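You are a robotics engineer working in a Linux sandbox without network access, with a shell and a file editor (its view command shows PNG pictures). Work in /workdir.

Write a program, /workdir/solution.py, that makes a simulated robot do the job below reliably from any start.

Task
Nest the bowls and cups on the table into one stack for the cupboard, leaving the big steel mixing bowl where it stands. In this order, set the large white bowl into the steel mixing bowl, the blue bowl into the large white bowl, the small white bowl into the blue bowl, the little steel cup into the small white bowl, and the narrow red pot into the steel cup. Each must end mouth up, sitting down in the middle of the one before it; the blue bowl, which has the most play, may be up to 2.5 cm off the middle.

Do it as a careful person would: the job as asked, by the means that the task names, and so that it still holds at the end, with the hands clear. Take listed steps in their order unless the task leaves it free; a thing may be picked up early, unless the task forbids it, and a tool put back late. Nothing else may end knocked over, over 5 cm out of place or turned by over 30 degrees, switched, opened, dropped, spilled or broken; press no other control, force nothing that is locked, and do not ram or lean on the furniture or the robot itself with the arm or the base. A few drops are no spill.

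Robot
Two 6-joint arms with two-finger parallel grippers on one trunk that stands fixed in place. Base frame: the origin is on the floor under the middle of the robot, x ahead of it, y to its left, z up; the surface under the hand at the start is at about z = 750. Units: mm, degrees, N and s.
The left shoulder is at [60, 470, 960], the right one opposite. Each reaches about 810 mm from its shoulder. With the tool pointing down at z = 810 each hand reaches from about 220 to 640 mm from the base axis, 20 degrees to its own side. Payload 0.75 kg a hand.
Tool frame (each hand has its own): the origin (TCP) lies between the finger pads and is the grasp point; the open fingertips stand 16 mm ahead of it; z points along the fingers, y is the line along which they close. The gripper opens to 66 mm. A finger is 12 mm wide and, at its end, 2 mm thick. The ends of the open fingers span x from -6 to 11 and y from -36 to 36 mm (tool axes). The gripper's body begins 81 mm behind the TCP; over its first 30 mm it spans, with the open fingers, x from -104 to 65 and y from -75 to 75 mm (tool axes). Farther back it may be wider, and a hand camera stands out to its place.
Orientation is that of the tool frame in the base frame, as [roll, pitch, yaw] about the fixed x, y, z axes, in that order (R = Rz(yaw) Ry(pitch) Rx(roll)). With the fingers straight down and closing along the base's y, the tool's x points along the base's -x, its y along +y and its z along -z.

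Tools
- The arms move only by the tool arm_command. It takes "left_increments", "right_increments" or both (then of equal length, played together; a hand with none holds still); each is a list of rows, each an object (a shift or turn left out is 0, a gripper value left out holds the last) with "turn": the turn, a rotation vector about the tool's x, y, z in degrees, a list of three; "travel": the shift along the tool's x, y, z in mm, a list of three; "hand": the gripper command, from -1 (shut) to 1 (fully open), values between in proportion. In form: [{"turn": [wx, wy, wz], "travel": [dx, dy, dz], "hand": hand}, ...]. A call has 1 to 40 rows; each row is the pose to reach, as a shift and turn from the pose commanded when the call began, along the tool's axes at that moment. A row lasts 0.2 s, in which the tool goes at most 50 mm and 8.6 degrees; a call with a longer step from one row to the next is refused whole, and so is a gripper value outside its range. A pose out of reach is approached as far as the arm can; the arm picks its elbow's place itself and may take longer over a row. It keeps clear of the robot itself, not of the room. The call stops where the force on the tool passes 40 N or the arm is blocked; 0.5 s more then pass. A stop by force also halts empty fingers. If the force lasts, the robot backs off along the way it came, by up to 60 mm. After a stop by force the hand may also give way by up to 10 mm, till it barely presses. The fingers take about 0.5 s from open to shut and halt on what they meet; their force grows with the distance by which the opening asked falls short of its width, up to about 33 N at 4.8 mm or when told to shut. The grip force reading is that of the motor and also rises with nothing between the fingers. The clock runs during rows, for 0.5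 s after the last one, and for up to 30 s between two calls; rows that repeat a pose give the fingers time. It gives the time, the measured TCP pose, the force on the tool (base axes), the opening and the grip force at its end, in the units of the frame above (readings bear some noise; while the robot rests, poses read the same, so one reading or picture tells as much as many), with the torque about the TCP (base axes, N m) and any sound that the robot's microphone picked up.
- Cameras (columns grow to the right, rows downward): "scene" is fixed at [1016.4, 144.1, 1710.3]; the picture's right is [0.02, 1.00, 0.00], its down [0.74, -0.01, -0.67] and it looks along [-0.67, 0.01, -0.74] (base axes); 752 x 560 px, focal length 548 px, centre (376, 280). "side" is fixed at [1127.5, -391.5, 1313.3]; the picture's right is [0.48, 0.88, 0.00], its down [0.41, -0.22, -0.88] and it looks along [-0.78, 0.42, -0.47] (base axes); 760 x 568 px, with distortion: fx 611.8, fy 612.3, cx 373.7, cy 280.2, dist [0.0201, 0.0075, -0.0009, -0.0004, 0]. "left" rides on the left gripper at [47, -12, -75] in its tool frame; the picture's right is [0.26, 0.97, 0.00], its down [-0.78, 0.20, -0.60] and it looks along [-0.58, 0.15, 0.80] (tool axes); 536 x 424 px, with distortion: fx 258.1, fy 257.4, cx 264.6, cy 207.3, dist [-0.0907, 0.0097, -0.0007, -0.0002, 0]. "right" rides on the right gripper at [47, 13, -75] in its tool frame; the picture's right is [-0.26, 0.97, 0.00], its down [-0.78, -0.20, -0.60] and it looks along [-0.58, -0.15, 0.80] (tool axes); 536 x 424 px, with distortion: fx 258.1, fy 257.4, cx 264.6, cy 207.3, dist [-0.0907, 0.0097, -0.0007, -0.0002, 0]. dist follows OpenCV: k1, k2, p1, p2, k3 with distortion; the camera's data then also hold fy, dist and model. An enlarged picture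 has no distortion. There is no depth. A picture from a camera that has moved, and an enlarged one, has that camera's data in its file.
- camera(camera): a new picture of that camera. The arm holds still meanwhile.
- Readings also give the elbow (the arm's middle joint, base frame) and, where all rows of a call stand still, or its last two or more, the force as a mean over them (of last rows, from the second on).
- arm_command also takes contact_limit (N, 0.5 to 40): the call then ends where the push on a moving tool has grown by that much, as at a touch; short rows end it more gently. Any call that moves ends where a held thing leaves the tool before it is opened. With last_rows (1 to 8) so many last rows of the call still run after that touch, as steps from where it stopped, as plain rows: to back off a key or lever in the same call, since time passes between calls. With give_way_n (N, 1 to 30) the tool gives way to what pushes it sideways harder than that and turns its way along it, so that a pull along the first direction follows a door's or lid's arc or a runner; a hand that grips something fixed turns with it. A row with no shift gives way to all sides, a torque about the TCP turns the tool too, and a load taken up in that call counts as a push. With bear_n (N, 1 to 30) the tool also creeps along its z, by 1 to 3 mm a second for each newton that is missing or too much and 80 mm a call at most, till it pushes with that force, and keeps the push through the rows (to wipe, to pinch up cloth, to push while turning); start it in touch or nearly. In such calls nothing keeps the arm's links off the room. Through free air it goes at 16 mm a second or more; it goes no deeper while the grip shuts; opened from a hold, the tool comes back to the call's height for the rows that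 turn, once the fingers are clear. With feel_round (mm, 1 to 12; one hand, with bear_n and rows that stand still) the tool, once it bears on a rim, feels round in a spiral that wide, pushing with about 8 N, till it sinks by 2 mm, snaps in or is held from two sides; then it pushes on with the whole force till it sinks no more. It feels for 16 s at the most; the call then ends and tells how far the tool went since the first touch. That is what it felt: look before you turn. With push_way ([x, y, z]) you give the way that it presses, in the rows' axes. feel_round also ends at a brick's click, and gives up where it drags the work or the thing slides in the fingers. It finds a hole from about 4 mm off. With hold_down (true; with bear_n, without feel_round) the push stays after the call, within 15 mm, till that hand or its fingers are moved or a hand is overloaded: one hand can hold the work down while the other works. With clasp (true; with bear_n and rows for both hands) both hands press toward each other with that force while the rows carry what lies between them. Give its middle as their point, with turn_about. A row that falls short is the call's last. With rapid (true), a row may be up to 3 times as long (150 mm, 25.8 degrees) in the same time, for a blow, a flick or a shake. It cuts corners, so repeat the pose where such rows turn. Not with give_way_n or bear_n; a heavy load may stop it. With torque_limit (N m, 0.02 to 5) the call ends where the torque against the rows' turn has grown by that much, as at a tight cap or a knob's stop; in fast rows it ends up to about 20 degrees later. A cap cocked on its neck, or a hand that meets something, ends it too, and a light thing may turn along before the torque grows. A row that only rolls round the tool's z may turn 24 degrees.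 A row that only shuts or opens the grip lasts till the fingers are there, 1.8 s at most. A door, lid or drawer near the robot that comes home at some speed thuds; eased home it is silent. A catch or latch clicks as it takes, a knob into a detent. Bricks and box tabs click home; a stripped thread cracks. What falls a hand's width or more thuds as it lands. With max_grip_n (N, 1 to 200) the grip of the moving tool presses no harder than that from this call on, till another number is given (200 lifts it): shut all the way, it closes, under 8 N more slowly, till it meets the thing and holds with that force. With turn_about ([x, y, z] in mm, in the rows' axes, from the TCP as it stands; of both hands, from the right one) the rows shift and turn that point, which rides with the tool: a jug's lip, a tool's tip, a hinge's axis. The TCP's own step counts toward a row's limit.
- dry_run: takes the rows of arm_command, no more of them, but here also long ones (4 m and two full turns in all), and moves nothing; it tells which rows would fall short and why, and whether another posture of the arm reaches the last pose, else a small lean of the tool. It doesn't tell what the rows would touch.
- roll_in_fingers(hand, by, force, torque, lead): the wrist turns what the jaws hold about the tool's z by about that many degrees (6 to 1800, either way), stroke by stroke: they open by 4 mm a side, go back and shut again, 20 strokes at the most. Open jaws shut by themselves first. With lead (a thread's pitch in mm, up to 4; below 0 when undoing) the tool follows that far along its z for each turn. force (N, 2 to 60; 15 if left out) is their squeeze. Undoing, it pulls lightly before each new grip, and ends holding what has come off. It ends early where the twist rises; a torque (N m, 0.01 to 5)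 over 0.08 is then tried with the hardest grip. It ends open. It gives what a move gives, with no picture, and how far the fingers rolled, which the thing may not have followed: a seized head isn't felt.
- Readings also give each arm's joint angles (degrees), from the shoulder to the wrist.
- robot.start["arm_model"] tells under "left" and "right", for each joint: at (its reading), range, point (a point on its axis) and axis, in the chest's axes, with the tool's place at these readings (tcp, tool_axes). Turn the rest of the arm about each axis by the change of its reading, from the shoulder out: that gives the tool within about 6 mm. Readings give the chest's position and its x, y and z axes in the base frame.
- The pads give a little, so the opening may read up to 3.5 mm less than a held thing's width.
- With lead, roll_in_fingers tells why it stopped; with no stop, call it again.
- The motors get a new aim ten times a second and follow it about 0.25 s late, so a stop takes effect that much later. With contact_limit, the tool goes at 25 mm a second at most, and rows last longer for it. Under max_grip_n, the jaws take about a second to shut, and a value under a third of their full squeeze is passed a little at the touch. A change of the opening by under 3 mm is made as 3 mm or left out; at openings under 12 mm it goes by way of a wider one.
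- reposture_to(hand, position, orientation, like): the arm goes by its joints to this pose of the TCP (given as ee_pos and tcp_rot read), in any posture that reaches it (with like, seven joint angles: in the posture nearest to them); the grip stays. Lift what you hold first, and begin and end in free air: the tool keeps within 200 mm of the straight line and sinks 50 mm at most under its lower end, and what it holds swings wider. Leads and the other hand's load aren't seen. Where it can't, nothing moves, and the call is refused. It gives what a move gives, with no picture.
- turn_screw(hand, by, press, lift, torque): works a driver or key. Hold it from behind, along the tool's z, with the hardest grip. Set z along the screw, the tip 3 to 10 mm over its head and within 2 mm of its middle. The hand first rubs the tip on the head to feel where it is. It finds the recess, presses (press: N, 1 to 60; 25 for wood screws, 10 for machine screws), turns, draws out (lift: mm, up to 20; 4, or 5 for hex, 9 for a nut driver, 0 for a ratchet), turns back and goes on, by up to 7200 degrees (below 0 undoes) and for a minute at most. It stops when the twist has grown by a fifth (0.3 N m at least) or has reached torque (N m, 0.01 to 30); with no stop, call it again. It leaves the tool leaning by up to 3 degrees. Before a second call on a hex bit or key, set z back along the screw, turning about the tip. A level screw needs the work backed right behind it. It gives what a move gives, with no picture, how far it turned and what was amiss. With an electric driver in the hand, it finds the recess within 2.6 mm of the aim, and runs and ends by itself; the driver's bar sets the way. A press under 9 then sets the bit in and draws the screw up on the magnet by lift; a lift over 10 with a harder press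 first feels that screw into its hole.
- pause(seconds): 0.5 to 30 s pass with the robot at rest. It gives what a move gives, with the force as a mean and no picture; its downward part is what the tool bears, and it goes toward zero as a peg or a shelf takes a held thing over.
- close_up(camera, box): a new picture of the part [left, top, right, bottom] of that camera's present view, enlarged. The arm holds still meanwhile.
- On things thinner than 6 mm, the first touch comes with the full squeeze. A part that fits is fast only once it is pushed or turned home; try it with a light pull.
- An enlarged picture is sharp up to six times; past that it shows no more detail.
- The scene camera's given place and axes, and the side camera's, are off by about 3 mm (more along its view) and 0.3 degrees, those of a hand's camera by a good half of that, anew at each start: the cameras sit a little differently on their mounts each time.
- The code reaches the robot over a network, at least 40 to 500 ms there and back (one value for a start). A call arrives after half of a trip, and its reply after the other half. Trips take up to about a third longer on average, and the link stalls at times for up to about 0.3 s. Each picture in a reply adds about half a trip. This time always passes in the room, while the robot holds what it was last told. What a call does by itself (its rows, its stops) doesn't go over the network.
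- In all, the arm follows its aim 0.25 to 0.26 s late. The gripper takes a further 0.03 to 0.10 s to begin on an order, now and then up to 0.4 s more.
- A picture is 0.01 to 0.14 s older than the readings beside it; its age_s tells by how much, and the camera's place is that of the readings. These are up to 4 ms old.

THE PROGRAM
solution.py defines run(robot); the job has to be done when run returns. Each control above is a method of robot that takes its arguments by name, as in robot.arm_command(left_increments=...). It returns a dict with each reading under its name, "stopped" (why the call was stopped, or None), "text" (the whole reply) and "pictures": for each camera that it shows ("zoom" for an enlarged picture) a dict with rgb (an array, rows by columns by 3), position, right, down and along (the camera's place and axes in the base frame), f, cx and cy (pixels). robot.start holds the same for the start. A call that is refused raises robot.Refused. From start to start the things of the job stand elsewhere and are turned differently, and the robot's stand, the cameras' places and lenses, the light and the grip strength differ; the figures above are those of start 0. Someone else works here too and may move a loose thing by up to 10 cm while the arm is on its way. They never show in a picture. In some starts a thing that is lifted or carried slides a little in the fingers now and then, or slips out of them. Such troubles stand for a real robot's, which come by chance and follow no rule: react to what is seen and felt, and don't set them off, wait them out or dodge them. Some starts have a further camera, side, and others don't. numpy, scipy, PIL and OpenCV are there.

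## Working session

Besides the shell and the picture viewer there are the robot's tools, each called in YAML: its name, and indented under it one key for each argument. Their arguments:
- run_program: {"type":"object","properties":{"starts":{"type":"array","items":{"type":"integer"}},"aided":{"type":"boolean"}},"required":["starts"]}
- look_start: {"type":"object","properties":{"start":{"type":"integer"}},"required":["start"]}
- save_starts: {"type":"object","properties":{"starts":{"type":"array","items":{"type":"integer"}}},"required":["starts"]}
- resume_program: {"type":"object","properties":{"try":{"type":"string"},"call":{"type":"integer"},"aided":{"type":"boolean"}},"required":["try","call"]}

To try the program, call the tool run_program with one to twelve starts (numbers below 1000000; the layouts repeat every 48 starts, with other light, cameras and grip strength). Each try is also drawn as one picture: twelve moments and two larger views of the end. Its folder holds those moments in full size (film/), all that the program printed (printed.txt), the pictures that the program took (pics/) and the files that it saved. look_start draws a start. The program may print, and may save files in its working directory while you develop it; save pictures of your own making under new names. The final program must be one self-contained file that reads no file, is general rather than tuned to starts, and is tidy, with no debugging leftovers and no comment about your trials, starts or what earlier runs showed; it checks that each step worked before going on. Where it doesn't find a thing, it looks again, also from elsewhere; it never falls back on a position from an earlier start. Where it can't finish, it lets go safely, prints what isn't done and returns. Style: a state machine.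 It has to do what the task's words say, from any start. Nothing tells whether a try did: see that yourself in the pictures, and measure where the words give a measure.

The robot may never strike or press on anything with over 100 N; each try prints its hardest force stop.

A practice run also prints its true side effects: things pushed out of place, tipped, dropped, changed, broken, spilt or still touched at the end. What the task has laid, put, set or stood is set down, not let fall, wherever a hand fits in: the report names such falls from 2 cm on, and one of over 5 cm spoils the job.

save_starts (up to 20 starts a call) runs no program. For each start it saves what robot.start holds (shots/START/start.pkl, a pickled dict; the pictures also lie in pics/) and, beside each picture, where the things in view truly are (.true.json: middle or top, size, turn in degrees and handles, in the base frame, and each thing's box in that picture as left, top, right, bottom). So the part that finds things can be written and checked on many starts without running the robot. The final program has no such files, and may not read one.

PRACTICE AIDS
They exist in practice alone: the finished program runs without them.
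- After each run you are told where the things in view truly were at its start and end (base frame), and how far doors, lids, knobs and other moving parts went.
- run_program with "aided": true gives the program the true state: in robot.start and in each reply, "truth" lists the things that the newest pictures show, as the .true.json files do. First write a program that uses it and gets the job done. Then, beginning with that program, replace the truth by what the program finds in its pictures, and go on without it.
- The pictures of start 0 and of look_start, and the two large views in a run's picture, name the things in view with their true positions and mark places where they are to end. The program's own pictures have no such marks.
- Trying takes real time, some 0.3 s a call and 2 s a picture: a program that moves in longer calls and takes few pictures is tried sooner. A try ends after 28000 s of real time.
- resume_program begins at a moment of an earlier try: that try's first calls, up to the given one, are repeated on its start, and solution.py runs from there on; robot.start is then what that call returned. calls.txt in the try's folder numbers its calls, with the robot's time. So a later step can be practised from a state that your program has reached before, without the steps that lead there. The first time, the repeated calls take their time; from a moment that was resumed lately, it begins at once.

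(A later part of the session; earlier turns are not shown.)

```bash
cd /workdir && wc -l src/*.py && cat build.sh && cat src/a_head.py src/c_arm.py
```

```text
  171 src/a_head.py
  293 src/b_vision.py
  304 src/c_arm.py
  181 src/d_plan.py
  438 src/e_job.py
 1387 total
#!/bin/bash
cd /workdir
if [ "$1" = final ]; then cat src/*.py > solution.py; else cat src/*.py debug.py $2 > solution.py; fi
python3 -m py_compile solution.py && wc -l solution.py
"""Nest five bowls and cups, in order, in the steel mixing bowl.

Every vessel is known by its rim, a circle of known size. Rims are fitted to the
edges in the pictures; the same fits tell how far a hand truly is from where its
motors say, and how a vessel sits in the fingers. A vessel is pinched by its wall,
carried over the stack, lowered under the eye of the hand's camera and let go when
it sits. A state machine (class Job) checks each step before it takes the next.
"""
from dataclasses import dataclass, replace

import cv2
import numpy as np
from scipy.spatial.transform import Rotation

TABLE_Z = 750.0
UP = np.array([0.0, 0.0, 1.0])
HANDS = ("left", "right")


# ---------------------------------------------------------------- the vessels

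@dataclass(frozen=True)
class Vessel:
    """Shape (mm) of a vessel, and how it is held and nested."""
    name: str
    colour: str
    outline: tuple    # (height, outer radius), from the foot to the rim
    lip: float        # width of the rim's top
    seat: float       # height of its foot over the foot of the vessel it sits in
    play: float       # how far off that vessel's middle it may end
    aim: float        # how exactly it is brought over that middle
    lean: float       # slope of the wall under the rim, degrees
    bite: float       # how far the fingertips reach down the wall
    weight: float     # N
    rock: float       # degrees by which it may be tipped as it is set down
    short: float = 0  # it stops this far over its seat, to keep the outer finger off the rim round it

    @property
    def height(self):
        return self.outline[-1][0]

    @property
    def radius(self):
        return self.outline[-1][1]

    @property
    def narrow(self):
        return self.radius < 50


MIXING_BOWL = Vessel("steel mixing bowl", "steel", ((0, 52), (25, 85), (65, 111), (119, 123), (124.7, 129.6)),
                     lip=6.7, seat=0, play=0, aim=0, lean=0, bite=0, weight=0, rock=0)
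LARGE_BOWL = Vessel("large white bowl", "white", ((0, 42), (10, 46), (35, 74), (65, 91), (116, 104.4)),
                    lip=4.6, seat=4, play=12, aim=2, lean=12, bite=35, weight=6.0, rock=7.2)
BLUE_BOWL = Vessel("blue bowl", "blue", ((0, 30), (8, 33), (22, 51), (42, 64), (71, 71.5)),
                   lip=4.3, seat=11, play=18, aim=2, lean=13, bite=25, weight=2.7, rock=18)
SMALL_BOWL = Vessel("small white bowl", "white", ((0, 26), (8, 29), (22, 45), (42, 56), (69, 63.7)),
                    lip=4.4, seat=11, play=9, aim=1.5, lean=12, bite=22, weight=2.2, rock=7.5)
STEEL_CUP = Vessel("steel cup", "steel", ((0, 35), (75, 39.5)),
                   lip=1.9, seat=19, play=9, aim=0.9, lean=3, bite=24, weight=1.2, rock=0)
RED_POT = Vessel("red pot", "red", ((0, 30), (85, 31.8)),
                 lip=3.0, seat=5.5, play=8, aim=1.8, lean=1.5, bite=15, weight=1.5, rock=0, short=6)
STACK = (MIXING_BOWL, LARGE_BOWL, BLUE_BOWL, SMALL_BOWL, STEEL_CUP, RED_POT)


# ------------------------------------------------------------------- geometry

def unit(v):
    return v / np.maximum(np.linalg.norm(v, axis=-1, keepdims=True), 1e-9)


def turn(axis, degrees):
    """Rotation matrix about the x (0), y (1) or z (2) axis."""
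    c, s = np.cos(np.radians(degrees)), np.sin(np.radians(degrees))
    return np.roll([[1, 0, 0], [0, c, -s], [0, s, c]], (axis, axis), (0, 1))


def pose(rotation, position):
    matrix = np.eye(4)
    matrix[:3, :3], matrix[:3, 3] = rotation, position
    return matrix


def shifted(frame, offset):
    return pose(frame[:3, :3], frame[:3, 3] + offset)


def apply(frame, points):
    return np.asarray(points, float) @ frame[:3, :3].T + frame[:3, 3]


def twist(motion, pivot):
    """The rigid motion [shift in mm, turn in degrees] about a pivot."""
    rotation = Rotation.from_rotvec(motion[3:], degrees=True).as_matrix()
    return pose(rotation, pivot + motion[:3] - rotation @ pivot)


def motion_between(start, end):
    """The [shift, turn] that takes one pose to another."""
    rotation = Rotation.from_matrix(end[:3, :3] @ start[:3, :3].T)
    return np.r_[end[:3, 3] - start[:3, 3], rotation.as_rotvec(degrees=True)]


def distance_between(start, end):
    """How far apart two poses are; a degree counts as a millimetre, height and heading count half."""
    return float(np.linalg.norm(motion_between(start, end) * [1, 1, 0.5, 1, 1, 0.5]))


def angle_between(a, b):
    return float(np.degrees(np.arccos(np.clip(a @ b, -1, 1))))


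@dataclass(frozen=True, eq=False)
class Rim:
    """Where a vessel is: the middle of its rim and the way its mouth faces."""
    vessel: Vessel
    centre: np.ndarray
    axis: np.ndarray

    @property
    def tilt(self):
        return angle_between(self.axis, UP)

    @property
    def fallen(self):
        return self.tilt > 45

    @property
    def foot(self):
        return self.centre - self.vessel.height * self.axis

    def moved(self, frame):
        return Rim(self.vessel, apply(frame, self.centre), frame[:3, :3] @ self.axis)

    def spokes(self, count):
        """Unit vectors from the middle to evenly spaced points of the rim."""
        first = unit(np.cross(self.axis, np.eye(3)[np.argmin(np.abs(self.axis))]))
        angles = np.arange(count)[:, None] * 2 * np.pi / count
        return np.cos(angles) * first + np.sin(angles) * np.cross(self.axis, first)

    def cylindrical(self, points):
        """Height over the foot and distance from the axis."""
        offset = points - self.foot
        height = offset @ self.axis
        return height, np.sqrt(np.maximum((offset ** 2).sum(-1) - height ** 2, 0))

    def distance(self, points, origin):
        """The least distance of the points from this vessel's wall; negative where they have crossed it from the origin."""
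        levels, radii = np.transpose(self.vessel.outline)
        wall, half = np.linspace(0, levels[-1], 24), self.vessel.lip / 2
        height, distance = self.cylindrical(points)
        gaps = np.hypot(height[:, None] - wall, distance[:, None] + half - np.interp(wall, levels, radii)).min(1)
        inside = distance + half < np.interp(height, levels, radii)
        crossed = (height < levels[-1]) & (inside != (self.cylindrical(origin)[1] < radii[-1]))
        return float(np.where(crossed, -gaps, gaps).min() - half)

    def hides(self, eye, points):
        """Which of the points lie behind this vessel's wall, seen from the eye."""
        levels, radii = np.transpose(self.vessel.outline)
        height, distance = self.cylindrical(points)
        rise = self.cylindrical(eye)[0] - height
        beside = (height > 0) & (height < levels[-1])
        inside = beside & (distance < np.interp(height, levels, radii))
        outside = (beside & ~inside) | (height <= 0)
        for level, radius in self.vessel.outline:
            share = (level - height) / np.where(np.abs(rise) < 1e-6, 1e-6, rise)
            crosses = (share > 0) & (share < 1)
            within = self.cylindrical(points + share[..., None] * (eye - points))[1] < radius
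            inside, outside = inside | (crosses & within), outside | (crosses & ~within)
        return inside & outside


# ------------------------------------------------------------------- the arms

SHOULDER = np.array([60.0, -470.0, 960.0])    # of the right arm; the left one is its mirror image
UPPER_ARM = np.array([60.0, 0.0, 300.0])
FOREARM, WRIST_TO_TCP = 300.0, 199.8
EASY_REACH, FULL_REACH = 565.0, 597.0         # shoulder to wrist
STRETCHED = 68.0                              # elbow angle
JOINT_RANGE = np.array([[-60, -60, 22, -120, 8, -171], [120, 68, 172, 120, 122, 171]])
COMPLIANCE = np.array([0, 0.25, 0.13, 1.0, 0.55, 2.0])    # degrees for each N m of load
IDLE_LAG = np.array([0, 1.5, 0.4, 0, 0, 0])               # reading less command of joints that don't pull
ARM_WEIGHT, MOST_BURDEN = 15.4, 11.2    # N as if at the wrist; N m against which the shoulder still rises
PARKED = np.array([-20.0, -25.0, 110.0, 0.0, 90.0, -90.0])
OVERLOOKS = np.array([[48, 0, 80, 0, 102, 48], [45, 20, 65, 0, 88, 45], [60, 15, 65, 0, 95, -30], [25, 10, 70, 0, 100, 25]], float)


class Trouble(Exception):
    """A step did not go as it should."""


def forward(joints):
    """Tool pose of the right arm."""
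    upper = turn(2, joints[0]) @ turn(1, joints[1])
    fore = upper @ turn(1, joints[2] - 90)
    tool = fore @ turn(0, joints[3]) @ turn(1, joints[4]) @ turn(0, joints[5]) @ turn(1, 90)
    return pose(tool, SHOULDER + upper @ UPPER_ARM + FOREARM * fore[:, 0] + WRIST_TO_TCP * tool[:, 2])


def wrist_of(tool):
    return tool[:3, 3] - WRIST_TO_TCP * tool[:3, 2] - SHOULDER


def inverse(tool):
    """Joint angles of the right arm, elbow up."""
    wrist = wrist_of(tool)
    upper, span = np.linalg.norm(UPPER_ARM), np.linalg.norm(wrist)
    cosines = [(upper ** 2 + span ** 2 - FOREARM ** 2) / (2 * upper * span),
               (upper ** 2 + FOREARM ** 2 - span ** 2) / (2 * upper * FOREARM), wrist[2] / span]
    at_shoulder, at_elbow, from_above = np.degrees(np.arccos(np.clip(cosines, -1, 1)))
    waist, crook = np.degrees(np.arctan2([wrist[1], UPPER_ARM[0]], [wrist[0], UPPER_ARM[2]]))
    shoulder, elbow = from_above - at_shoulder - crook, 180 - at_elbow + crook
    rest = (turn(2, waist) @ turn(1, shoulder + elbow - 90)).T @ tool[:3, :3] @ turn(1, -90)
    hand = np.arctan2([rest[1, 0], np.hypot(*rest[0, 1:]), rest[0, 1]], [-rest[2, 0], rest[0, 0], rest[0, 2]])
    return np.r_[waist, shoulder, elbow, np.degrees(hand)]


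def joint_room(joints):
    """Degrees to the nearest end of a joint's working range."""
    return float(np.minimum(joints - JOINT_RANGE[0], JOINT_RANGE[1] - joints).min())


def leg(start, end, pace, straight=True):
    """Joints, row by row, on an eased way on which the hand swings about the waist and a level load stays level."""
    motion = motion_between(forward(start), forward(end))
    rows = int(max(np.linalg.norm(motion[:3]) / pace, np.linalg.norm(motion[3:]) / min(pace / 4, 6))) + 1
    shares = np.minimum(np.arange(rows + 2) / (rows + 0.15), 1)
    first, last = (forward(np.r_[0, joints[1:]]) for joints in (start, end))
    whole_turn = motion_between(first, last)[3:]
    path = []
    for share in shares - 0.08 * np.sin(2 * np.pi * shares):
        between = start + share * (end - start)
        rotation = Rotation.from_rotvec(share * whole_turn, degrees=True).as_matrix() @ first[:3, :3]
        if straight:
            wrist = (1 - share) * wrist_of(first) + share * wrist_of(last)
        else:
            wrist = wrist_of(forward(np.r_[0, between[1:]]))
        path.append(np.r_[between[0], inverse(pose(rotation, SHOULDER + wrist + WRIST_TO_TCP * rotation[:, 2]))[1:]])


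def route(start, end, pace):
    """The legs of a move, at about pace mm a row.

    Where the shoulder and the elbow of a stretched arm turn against each other, their friction
    reads as a force that stops the call. There the joint that lifts the hand goes first.
    """
    path = leg(start, end, pace, straight=max(start[2], end[2]) > 54)
    opposed = np.diff(path[:, 1:3], axis=0).prod(1) < -1e-3
    rows = np.flatnonzero(opposed & (np.minimum(path[:-1, 2], path[1:, 2]) < STRETCHED))
    if len(rows) == 0:
        return [path]
    before, after = path[rows[0]], path[rows[-1] + 1]
    lifted = np.r_[after[0], np.minimum(before, after)[1:3], after[3:]]
    corner = inverse(shifted(forward(after), wrist_of(forward(lifted)) - wrist_of(forward(after)))).clip(*JOINT_RANGE)
    legs = ((start, before, True), (before, corner, False), (corner, after, False), (after, end, True))
    return [leg(a, b, pace, straight) for a, b, straight in legs if np.abs(a - b).max() > 0.01]


class Arm:
    """One arm: where its hand truly is, and moves that allow for its soft, sticking joints."""

    def __init__(self, robot, hand):
        self.robot, self.hand = robot, hand
        self.side = 1 if hand == "left" else -1
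        self.read(robot.start)
        self.commanded = self.joints - IDLE_LAG
        self.in_step = False    # whether the commanded joints are known for certain
        self.camera_mount = np.linalg.inv(self.as_read(self.joints)) @ camera_pose(robot.start["pictures"][hand])
        # What the readings miss: joint offsets, a shift along the tool's axes, and a drifting [shift, turn].
        self.errors = np.zeros(15)
        self.covariance = np.diag(np.r_[0.4, 0.4, 0.8, 1.5, 1.5, 2.5, [3.5] * 3, 6, 6, 2, [1.0] * 3] ** 2)
        self.looked_from = self.tool
        self.extra_lag = {1: np.zeros(6), -1: np.zeros(6)}
        self.held = None    # Rim, in the tool frame

    def mirrored(self, frame):
        mirror = np.diag([1, -self.side, 1, 1])
        return mirror @ frame @ mirror

    def as_read(self, joints):
        return self.mirrored(forward(joints))

    def true_pose(self, joints, errors):
        tool = self.as_read(joints + errors[:6])
        tool = shifted(tool, tool[:3, :3] @ errors[6:9])
        return twist(errors[9:], tool[:3, 3]) @ tool

    @property
    def tool(self):
        return self.true_pose(self.joints, self.errors)

    @property
    def load(self):
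        return self.held.moved(self.tool)

    @property
    def pinching(self):
        return 0.6 < self.gap < 15

    @property
    def limb(self):
        """Shoulder, elbow, wrist and the gripper's body."""
        tool = forward(self.joints)
        elbow = turn(2, self.joints[0]) @ turn(1, self.joints[1]) @ UPPER_ARM
        return np.array([SHOULDER, SHOULDER + elbow, SHOULDER + wrist_of(tool), apply(tool, (0, 0, -70))]) * [1, -self.side, 1]

    def plain(self, tool):
        """A true tool pose as the right arm's links would have to make it."""
        tool = twist(-self.errors[9:], tool[:3, 3]) @ tool
        return self.mirrored(shifted(tool, -tool[:3, :3] @ self.errors[6:9]))

    def joints_for(self, tool):
        return inverse(self.plain(tool)) - self.errors[:6]

    def span(self, tool):
        """From the shoulder to the wrist."""
        return wrist_of(self.plain(tool)) * [1, -self.side, 1]

    def leant(self, tool, pivot, reach):
        """The pose, leant about the pivot as far as it takes to bring the wrist within this reach."""
        for _ in range(3 if np.linalg.norm(self.span(tool)) > reach else 0):
            span = self.span(tool)
            lean = (np.linalg.norm(span) - reach) / (SHOULDER[2] + span[2] - pivot[2])
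            tool = twist(np.r_[0, 0, 0, np.degrees(lean) * unit(np.cross(span, UP))], pivot) @ tool
        return tool

    def raised(self, tool, offset):
        """The pose, shifted, and leant about the foot of its load so that the arm need not stretch further."""
        reach = np.clip(np.linalg.norm(self.span(tool)), EASY_REACH, FULL_REACH) + offset[2] / 70
        tool = shifted(tool, offset)
        return self.leant(tool, self.held.moved(tool).foot if self.held else tool[:3, 3], reach)

    def burden(self, tool, load):
        """The torque that the arm at this pose and its load put on the shoulder."""
        lever = load.centre * [1, -self.side, 1] - SHOULDER
        return (ARM_WEIGHT * np.hypot(*self.span(tool)[:2]) + load.vessel.weight * np.hypot(*lever[:2])) / 1000

    def spared(self, tool):
        """The pose, leant about the foot of a load too heavy for the shoulder, so that the shoulder need not rise."""
        load = self.held and self.held.moved(tool)
        if load and self.burden(tool, load) > MOST_BURDEN:
            for lean in np.arange(0, 5, 0.2):
                leant = twist(np.r_[0, 0, 0, lean * unit(np.cross(UP, self.span(tool)))], load.foot) @ tool
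                joints = self.joints_for(leant)
                if joints[1] > self.joints[1] - 0.05 and joint_room(joints) > -2:
                    return leant
        return tool

    def miss(self, tool):
        return distance_between(self.tool, self.spared(tool))

    def pose_doubt(self):
        """Covariance of the tool's [shift, turn], and how that depends on the errors."""
        tool = self.tool
        gone = np.linalg.norm(motion_between(self.looked_from, tool) * [1, 1, 1, 3, 3, 3])
        self.looked_from = tool
        self.unsettle(np.array([2.5, 2.5, 1.5, 0.4, 0.4, 0.3]) * np.clip(np.sqrt(gone / 200), 0.35, 1))
        sensitivity = np.column_stack([motion_between(tool, self.true_pose(self.joints, self.errors + 0.1 * nudge))
                                       for nudge in np.eye(15)]) * 10
        return sensitivity @ self.covariance @ sensitivity.T, sensitivity

    def unsettle(self, spread):
        self.covariance[9:, 9:] += np.diag(np.square(spread))

    def learn(self, motion, after, before, sensitivity):
        """Take in a picture's word that the tool lies off by this motion."""
        gain = self.covariance @ sensitivity.T @ np.linalg.inv(before)
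        self.errors += gain @ motion
        self.covariance -= 0.97 * gain @ (before - after) @ gain.T

    def read(self, reply):
        rotation = Rotation.from_euler("xyz", reply[self.hand + "_tcp_rot"], degrees=True).as_matrix()
        self.joints = inverse(self.mirrored(pose(rotation, reply[self.hand + "_ee_pos"])))
        self.gap = reply[self.hand + "_finger_gap"]

    def view(self):
        """A new picture from this hand's camera."""
        view = View(self.robot.camera(camera=self.hand)["pictures"][self.hand])
        self.joints = inverse(self.mirrored(view.frame @ np.linalg.inv(self.camera_mount)))
        view.frame = self.tool @ self.camera_mount
        view.mask_fingers(self.tool, self.gap)
        return view

    def usual_lag(self, joints, way):
        """Reading less command for joints that last turned this way (1 or -1)."""
        tool = self.as_read(joints)
        lag, reach = -0.19 * way * np.ones(6), np.hypot(*wrist_of(forward(joints))[:2])
        lag[1:3] = (reach / 700 - 0.38, 0) if way > 0 else (reach / 190 + 0.1, 0.8)
        if self.held:
            rise = [apply(self.as_read(joints + nudge) - tool, self.held.centre)[2] for nudge in np.eye(6)]
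            torque = -self.held.vessel.weight * np.degrees(rise) / 1000
            lag += COMPLIANCE * (torque - 0.35 * way * np.abs(torque))
        return lag

    def play(self, commands, gap=None):
        """Send joint commands as rows, with rows put between those that lie too far apart."""
        steps = [self.commanded]
        for joints in commands:
            motion = motion_between(self.as_read(steps[-1]), self.as_read(joints))
            parts = int(max(np.linalg.norm(motion[:3]) / 45, np.linalg.norm(motion[3:]) / 7.8)) + 1
            steps.extend(np.linspace(steps[-1], joints, parts + 1)[1:])
        for first in range(1, len(steps), 40):
            origin, rows = np.linalg.inv(self.as_read(self.commanded)), []
            for joints in steps[first:first + 40]:
                motion = motion_between(np.eye(4), origin @ self.as_read(joints))
                rows.append({"travel": motion[:3].tolist(), "turn": motion[3:].tolist()})
            if gap is not None:
                rows[0]["hand"] = gap / 33 - 1
            reply = self.robot.arm_command(**{self.hand + "_increments": rows})
            self.read(reply)
            self.commanded = joints
            if reply["stopped"] or "out of reach" in reply["text"]:
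                self.commanded, self.in_step = self.joints - IDLE_LAG, False
                raise Trouble(reply["stopped"] or f"out of the {self.hand} arm's reach")
            if self.held and not self.pinching:
                raise Trouble(f"the wall of the {self.held.vessel.name} is not between the fingers")

    def go(self, goal, pace, gap=None):
        """One move to these joints, each led by its lag."""
        legs = route(self.joints, goal, pace)
        if joint_room(np.vstack(legs)) < min(joint_room(self.joints), 0) - 3.5:
            raise Trouble(f"the {self.hand} arm cannot go there")
        commands, lag, last_ways = [], self.joints - self.commanded, np.zeros(6)
        for path in legs:
            ways, turned_at, rows = np.zeros(6), path[0], []
            for joints in path[1:]:
                turning = np.abs(joints - turned_at) > [0.05, 0.08, 0.12, 0.15, 0.15, 0.3]
                ways = np.where(turning, np.sign(joints - turned_at), ways)
                turned_at = np.where(turning, joints, turned_at)
                ahead, back = (self.usual_lag(joints, way) + self.extra_lag[way] for way in (1, -1))
                # Of shoulder and elbow, the one that rests pulls a little the way that the other turns.
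                lag[1:3] = ((ahead + back) / 2 + 0.3 * ways[1:3].sum() * (ahead - back))[1:3]
                lag = np.select([ways > 0, ways < 0], [ahead, back], lag)
                rows.append(joints - lag)
            # The first row takes up the slack of joints that reverse, so that all set off together.
            commands += [rows[0] - (path[1] - path[0])] + rows
            last_ways = np.where(ways == 0, last_ways, ways)
        if goal[2] < STRETCHED:
            # The last row eases the shoulder's pull against its friction; it stays where it is.
            lag[1] = (ahead + back)[1] / 2
            commands.append(goal - lag)
        self.play(commands, gap)
        for way in (1, -1):
            gain = np.select([last_ways == way, last_ways == -way], [0.4, 0.25])
            self.extra_lag[way] = np.clip(self.extra_lag[way] + gain * (self.joints - goal), -0.8, 0.8)

    def move(self, tool, pace=30, within=None, gap=None):
        """Bring the hand to a true pose; with within (mm), trim till it is that near."""
        for _ in range(5):
            self.go(self.joints_for(self.spared(tool)), pace, gap)
            if within is None or self.miss(tool) < within:
                break

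    def set_gap(self, gap):
        self.play([self.commanded] * 2, gap)

    def take_load(self, held):
        """Note that a vessel (or None) now hangs in the fingers."""
        weight = sum(rim.vessel.weight for rim in (held, self.held) if rim)
        self.unsettle(weight * np.array([0.3, 0.3, 0.7, 0.2, 0.2, 0.05]))
        self.held = held
        self.extra_lag = {1: np.zeros(6), -1: np.zeros(6)}

    def get_in_step(self):
        """Empty and in free air: make the commanded pose known again, by one move to a pose given outright."""
        if not self.in_step:
            goal = self.joints - self.usual_lag(self.joints, -1)
            tool = self.as_read(goal)
            angles = Rotation.from_matrix(tool[:3, :3]).as_euler("xyz", degrees=True)
            self.read(self.robot.reposture_to(hand=self.hand, position=tool[:3, 3].tolist(), orientation=angles.tolist(),
                                              like=np.insert(goal, 2, 0).tolist()))
            self.commanded, self.in_step = goal, True
            self.extra_lag = {1: np.zeros(6), -1: np.zeros(6)}
```

```bash
cd /workdir && cat src/d_plan.py
```

```text
# ------------------------------------------------------------------- planning

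STACK_TOP = TABLE_Z + MIXING_BOWL.height
CARRY_Z = STACK_TOP + 28     # of a carried vessel's foot
TRAVEL_Z = STACK_TOP + 70    # of the TCP of an empty hand
SHELF_EDGE_X, SHELF_TOP_Z = 187.0, 848.0    # the robot's own shelf, which bears the arms, with a margin
OPENING, LOOSENED = 30.0, 13.0              # finger gaps to take a wall, and to let it go
MOST_LACK = 14.0                            # of reach, that leaning a vessel on its seat may make up for
RIGHTING_HOLDS = ((-42, 15), (-30, 16), (36, 16), (42, 15), (48, 12))    # swings and bites for a fallen vessel

BODY = np.array([(x, y, -81) for x in (-30, 0, 30) for y in range(-75, 76, 15)]
                + [(x, y, z) for x, z in ((54, -70), (65, -84), (-50, -105), (-70, -104), (-87, -98), (-104, -92))
                   for y in (-22, 0, 22)], float)
FINGER_BACK = np.array([[np.interp(-z, -np.array(FINGER)[:, 0], np.array(FINGER)[:, column]) for column in (edge, 3)] + [z]
                        for z in range(-58, 3, 4) for edge in (1, 2)])


def clearance(tool, rims, gap):
    """Room round the hand's body and round its fingers, from these vessels, the table and the robot's stand."""
    fingers = apply(tool, np.vstack([(FINGER_BACK + [0, gap / 2, 0]) * [1, side, 1] for side in (1, -1)]))
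    body = apply(tool, BODY)
    x, y, z = np.vstack([body, fingers]).T
    from_base = np.hypot(x - SHOULDER[0], np.abs(y) + SHOULDER[1])
    fixed = [np.hypot(np.maximum(beside, 0), np.maximum(above, 0)).min()
             for beside, above in ((x - SHELF_EDGE_X, z - SHELF_TOP_Z), (from_base - 115, z - SHELF_TOP_Z - 5),
                                   (from_base - 85, z - SHOULDER[2]), (0 * x, z - TABLE_Z))]
    return (min(fixed + [rim.distance(body, tool[:3, 3]) for rim in rims]),
            min([rim.distance(fingers, tool[:3, 3]) for rim in rims], default=np.inf))


@dataclass(frozen=True, eq=False)
class Pinch:
    """A way to take a vessel by its wall."""
    arm: Arm
    outward: np.ndarray    # from the vessel's middle toward the fingers
    swing: float           # degrees by which the fingers slant along the wall, which adds reach
    bite: float

    def wall(self, rim):
        """The pinched point of the rim, and the axes of a hand that points straight down the wall."""
        vessel = rim.vessel
        outward = unit(self.outward - (self.outward @ rim.axis) * rim.axis)
        down = -unit(rim.axis + np.tan(np.radians(vessel.lean)) * outward)
        along = self.arm.side * np.cross(outward, rim.axis)
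        return pose(np.column_stack([along, np.cross(down, along), down]),
                    rim.centre + (0.985 * vessel.radius - vessel.lip / 2) * outward)

    def tool(self, rim, clear=None):
        """The tool pose that holds the rim or, with clear, has its fingertips that far over it."""
        slant = turn(1, self.swing)
        lead = 0.6 * self.bite * np.tan(np.radians(self.swing)) + 0.5 * (self.swing - np.clip(self.swing, -30, 30))
        tips = np.array([lead, 0, self.bite if clear is None else -clear])
        return self.wall(rim) @ pose(slant, tips - slant @ FINGERTIPS)

    def resembles(self, other):
        return self.arm is other.arm and angle_between(self.outward, other.outward) + abs(self.swing - other.swing) < 35

    def lookout(self, rim):
        """Where the hand stops on its way to look at the vessel."""
        tool = self.tool(rim, clear=20)
        return self.arm.raised(tool, max(TRAVEL_Z - tool[2, 3], 70) * UP)


def seat_in(container, vessel):
    """The rim of a vessel that sits in the middle of the container."""
    return Rim(vessel, container.foot + (vessel.seat + vessel.height) * container.axis, container.axis)


def entry_height(vessel):
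    """From this height over its seat down, a vessel has to be on the container's axis."""
    return STEEL_CUP.height + 12 if vessel is RED_POT else 45


def carried_to(tool, held, goal, spin=0.0, rock=0.0):
    """The tool pose that brings the held rim to the goal.

    It is turned least from the given pose, then spun about the goal's axis, and then rocked
    on the far edge of the vessel's foot, which draws the outer finger off the container's wall.
    The foot is set short of the middle by as much as it slides when the vessel rocks back.
    """
    rim = held.moved(tool)
    upright = Rotation.align_vectors([goal.axis], [rim.axis])[0]
    rotation = (Rotation.from_rotvec(spin * goal.axis, degrees=True) * upright).as_matrix()
    there = pose(rotation, goal.centre - rotation @ rim.centre) @ tool
    hinge = unit(np.cross(there[:3, 3] - goal.centre, goal.axis))
    edge = goal.foot + goal.vessel.outline[0][1] * np.cross(hinge, goal.axis) + 20 * goal.axis
    return twist(np.r_[0, 0, 0, rock * hinge], edge) @ there


def strain(arm, tools, room):
    """A cost for working at these poses with this much room round the hand; infinite where it can't be done."""
    joints = np.array([arm.joints_for(tool) for tool in tools])
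    body_room, finger_room = room
    if joint_room(joints) < 0 or body_room < 4 or finger_room < -8:
        return np.inf
    return (max(52 - joints[:, 2].min(), 0) ** 2 / 15 + max(joints[:, 2].max() - 155, 0)
            + max(25 - joints[:, 4].min(), 0) + max(10 - joint_room(joints), 0) * 2
            + np.abs(joints[:, 3]).max() / 10 + max(30 - body_room, 0) ** 2 / 10 + max(9 - finger_room, 0) ** 2)


@dataclass(frozen=True, eq=False)
class Setting:
    """A way to set a held vessel on its seat."""
    cost: float
    tool: np.ndarray
    joints: np.ndarray
    rock: float
    short: float    # mm that it has to stop over the seat, where the hand fits in no further


def setting_options(arm, tool, held, seat, rims, most_spin=176):
    """The settings for a vessel that is held like this, best first."""
    options, vessel = [], seat.vessel
    for short in (0, 5, 10):
        for spin in range(-most_spin, most_spin + 1, 8):
            for rock in np.linspace(0, vessel.rock, 7 if vessel.rock else 1):
                level = shifted(carried_to(tool, held, seat, spin, rock), (vessel.short + short) * seat.axis)
                lack = np.linalg.norm(arm.span(level)) - FULL_REACH
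                if lack > MOST_LACK:
                    break
                there = arm.leant(level, seat.foot, FULL_REACH)
                joints = arm.joints_for(there)
                if joint_room(joints) < 0:
                    break
                cost = (strain(arm, [there], clearance(there, rims, LOOSENED))
                        + abs(joints[5] + 90) / 10 + rock + 16 * short + 3 * max(lack, 0))
                if np.isfinite(cost):
                    options.append(Setting(cost, there, joints, rock, vessel.short + short))
        if any(setting.cost < 16 * (short + 5) for setting in options):
            break
    return sorted(options, key=lambda setting: setting.cost)


def can_travel(arm, *tools):
    """Whether the joints let the hand go from over each of these poses to over the next."""
    joints = [arm.joints_for(arm.raised(tool, max(CARRY_Z + 70 - tool[2, 3], 0) * UP)) for tool in tools]
    return all(joint_room(leg(start, end, 60)) > -2 for start, end in zip(joints, joints[1:]))


def plan_setting(arm, seat, rims, most_spin=176):
    """The best setting for what the arm holds, or None."""
    options = setting_options(arm, arm.tool, arm.held, seat, rims, most_spin)
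    return next((setting for setting in options if can_travel(arm, arm.tool, setting.tool)), None)


def pinch_options(arm, swing, bite, rim, seat, others, failed):
    """Costs, pinches round the rim, and settings that take the vessel to its seat."""
    vessel, outward = rim.vessel, seat.spokes(1)[0]
    sample = Pinch(arm, outward, swing, bite).tool(seat)
    drooping = seat.moved(twist(np.r_[0, 0, 0, (-1 if vessel.narrow else 3) * np.cross(outward, seat.axis)], sample[:3, 3]))
    settings = setting_options(arm, sample, drooping.moved(np.linalg.inv(sample)), seat, others)[:30]
    for outward in rim.spokes(36) if settings else []:
        pinch = Pinch(arm, outward, swing, bite)
        tool = pinch.tool(rim)
        joints, spare = arm.joints_for(tool), MOST_BURDEN - arm.burden(tool, rim)
        if joint_room(joints) >= 0 and spare > -0.3:
            cost = (strain(arm, [tool, pinch.tool(rim, clear=30)], clearance(tool, others, OPENING))
                    + 0.5 * abs(swing - (24 if vessel.narrow else 0)) + 5 * vessel.weight * (vessel.bite - bite)
                    + 30 * max(0.9 - spare, 0) + 25 * sum(pinch.resembles(other) for other in failed))
            for setting in settings if np.isfinite(cost) else []:
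                yield cost + setting.cost + abs(setting.joints[5] - joints[5]) / 30, pinch, setting


def plan_pinch(arms, rim, seat, rims, failed=()):
    """The best way to take this vessel to its seat, or None. It bites less deep only where room is short."""
    others = [other for other in rims if other.vessel is not rim.vessel]
    near = [arm for arm in arms if np.linalg.norm((rim.centre * [1, -arm.side, 1] - SHOULDER)[:2]) < 780]
    rounds = [[(swing, bite) for swing in range(0, 43, 6)] for bite in (rim.vessel.bite, rim.vessel.bite - 6)]
    options, best = [], None
    for holds in [RIGHTING_HOLDS] if rim.fallen or seat.fallen else rounds:
        options += [option for arm in near for hold in holds
                    for option in pinch_options(arm, *hold, rim, seat, others, failed)]
        for cost, pinch, setting in sorted(options, key=lambda option: option[0])[:400]:
            way_in = clearance(pinch.tool(rim, clear=16), others, OPENING)
            if min(way_in) > 0 and can_travel(pinch.arm, pinch.arm.as_read(PARKED), pinch.tool(rim), setting.tool):
                best = pinch
                break
        if best and cost < 70:
            break
    return best
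```

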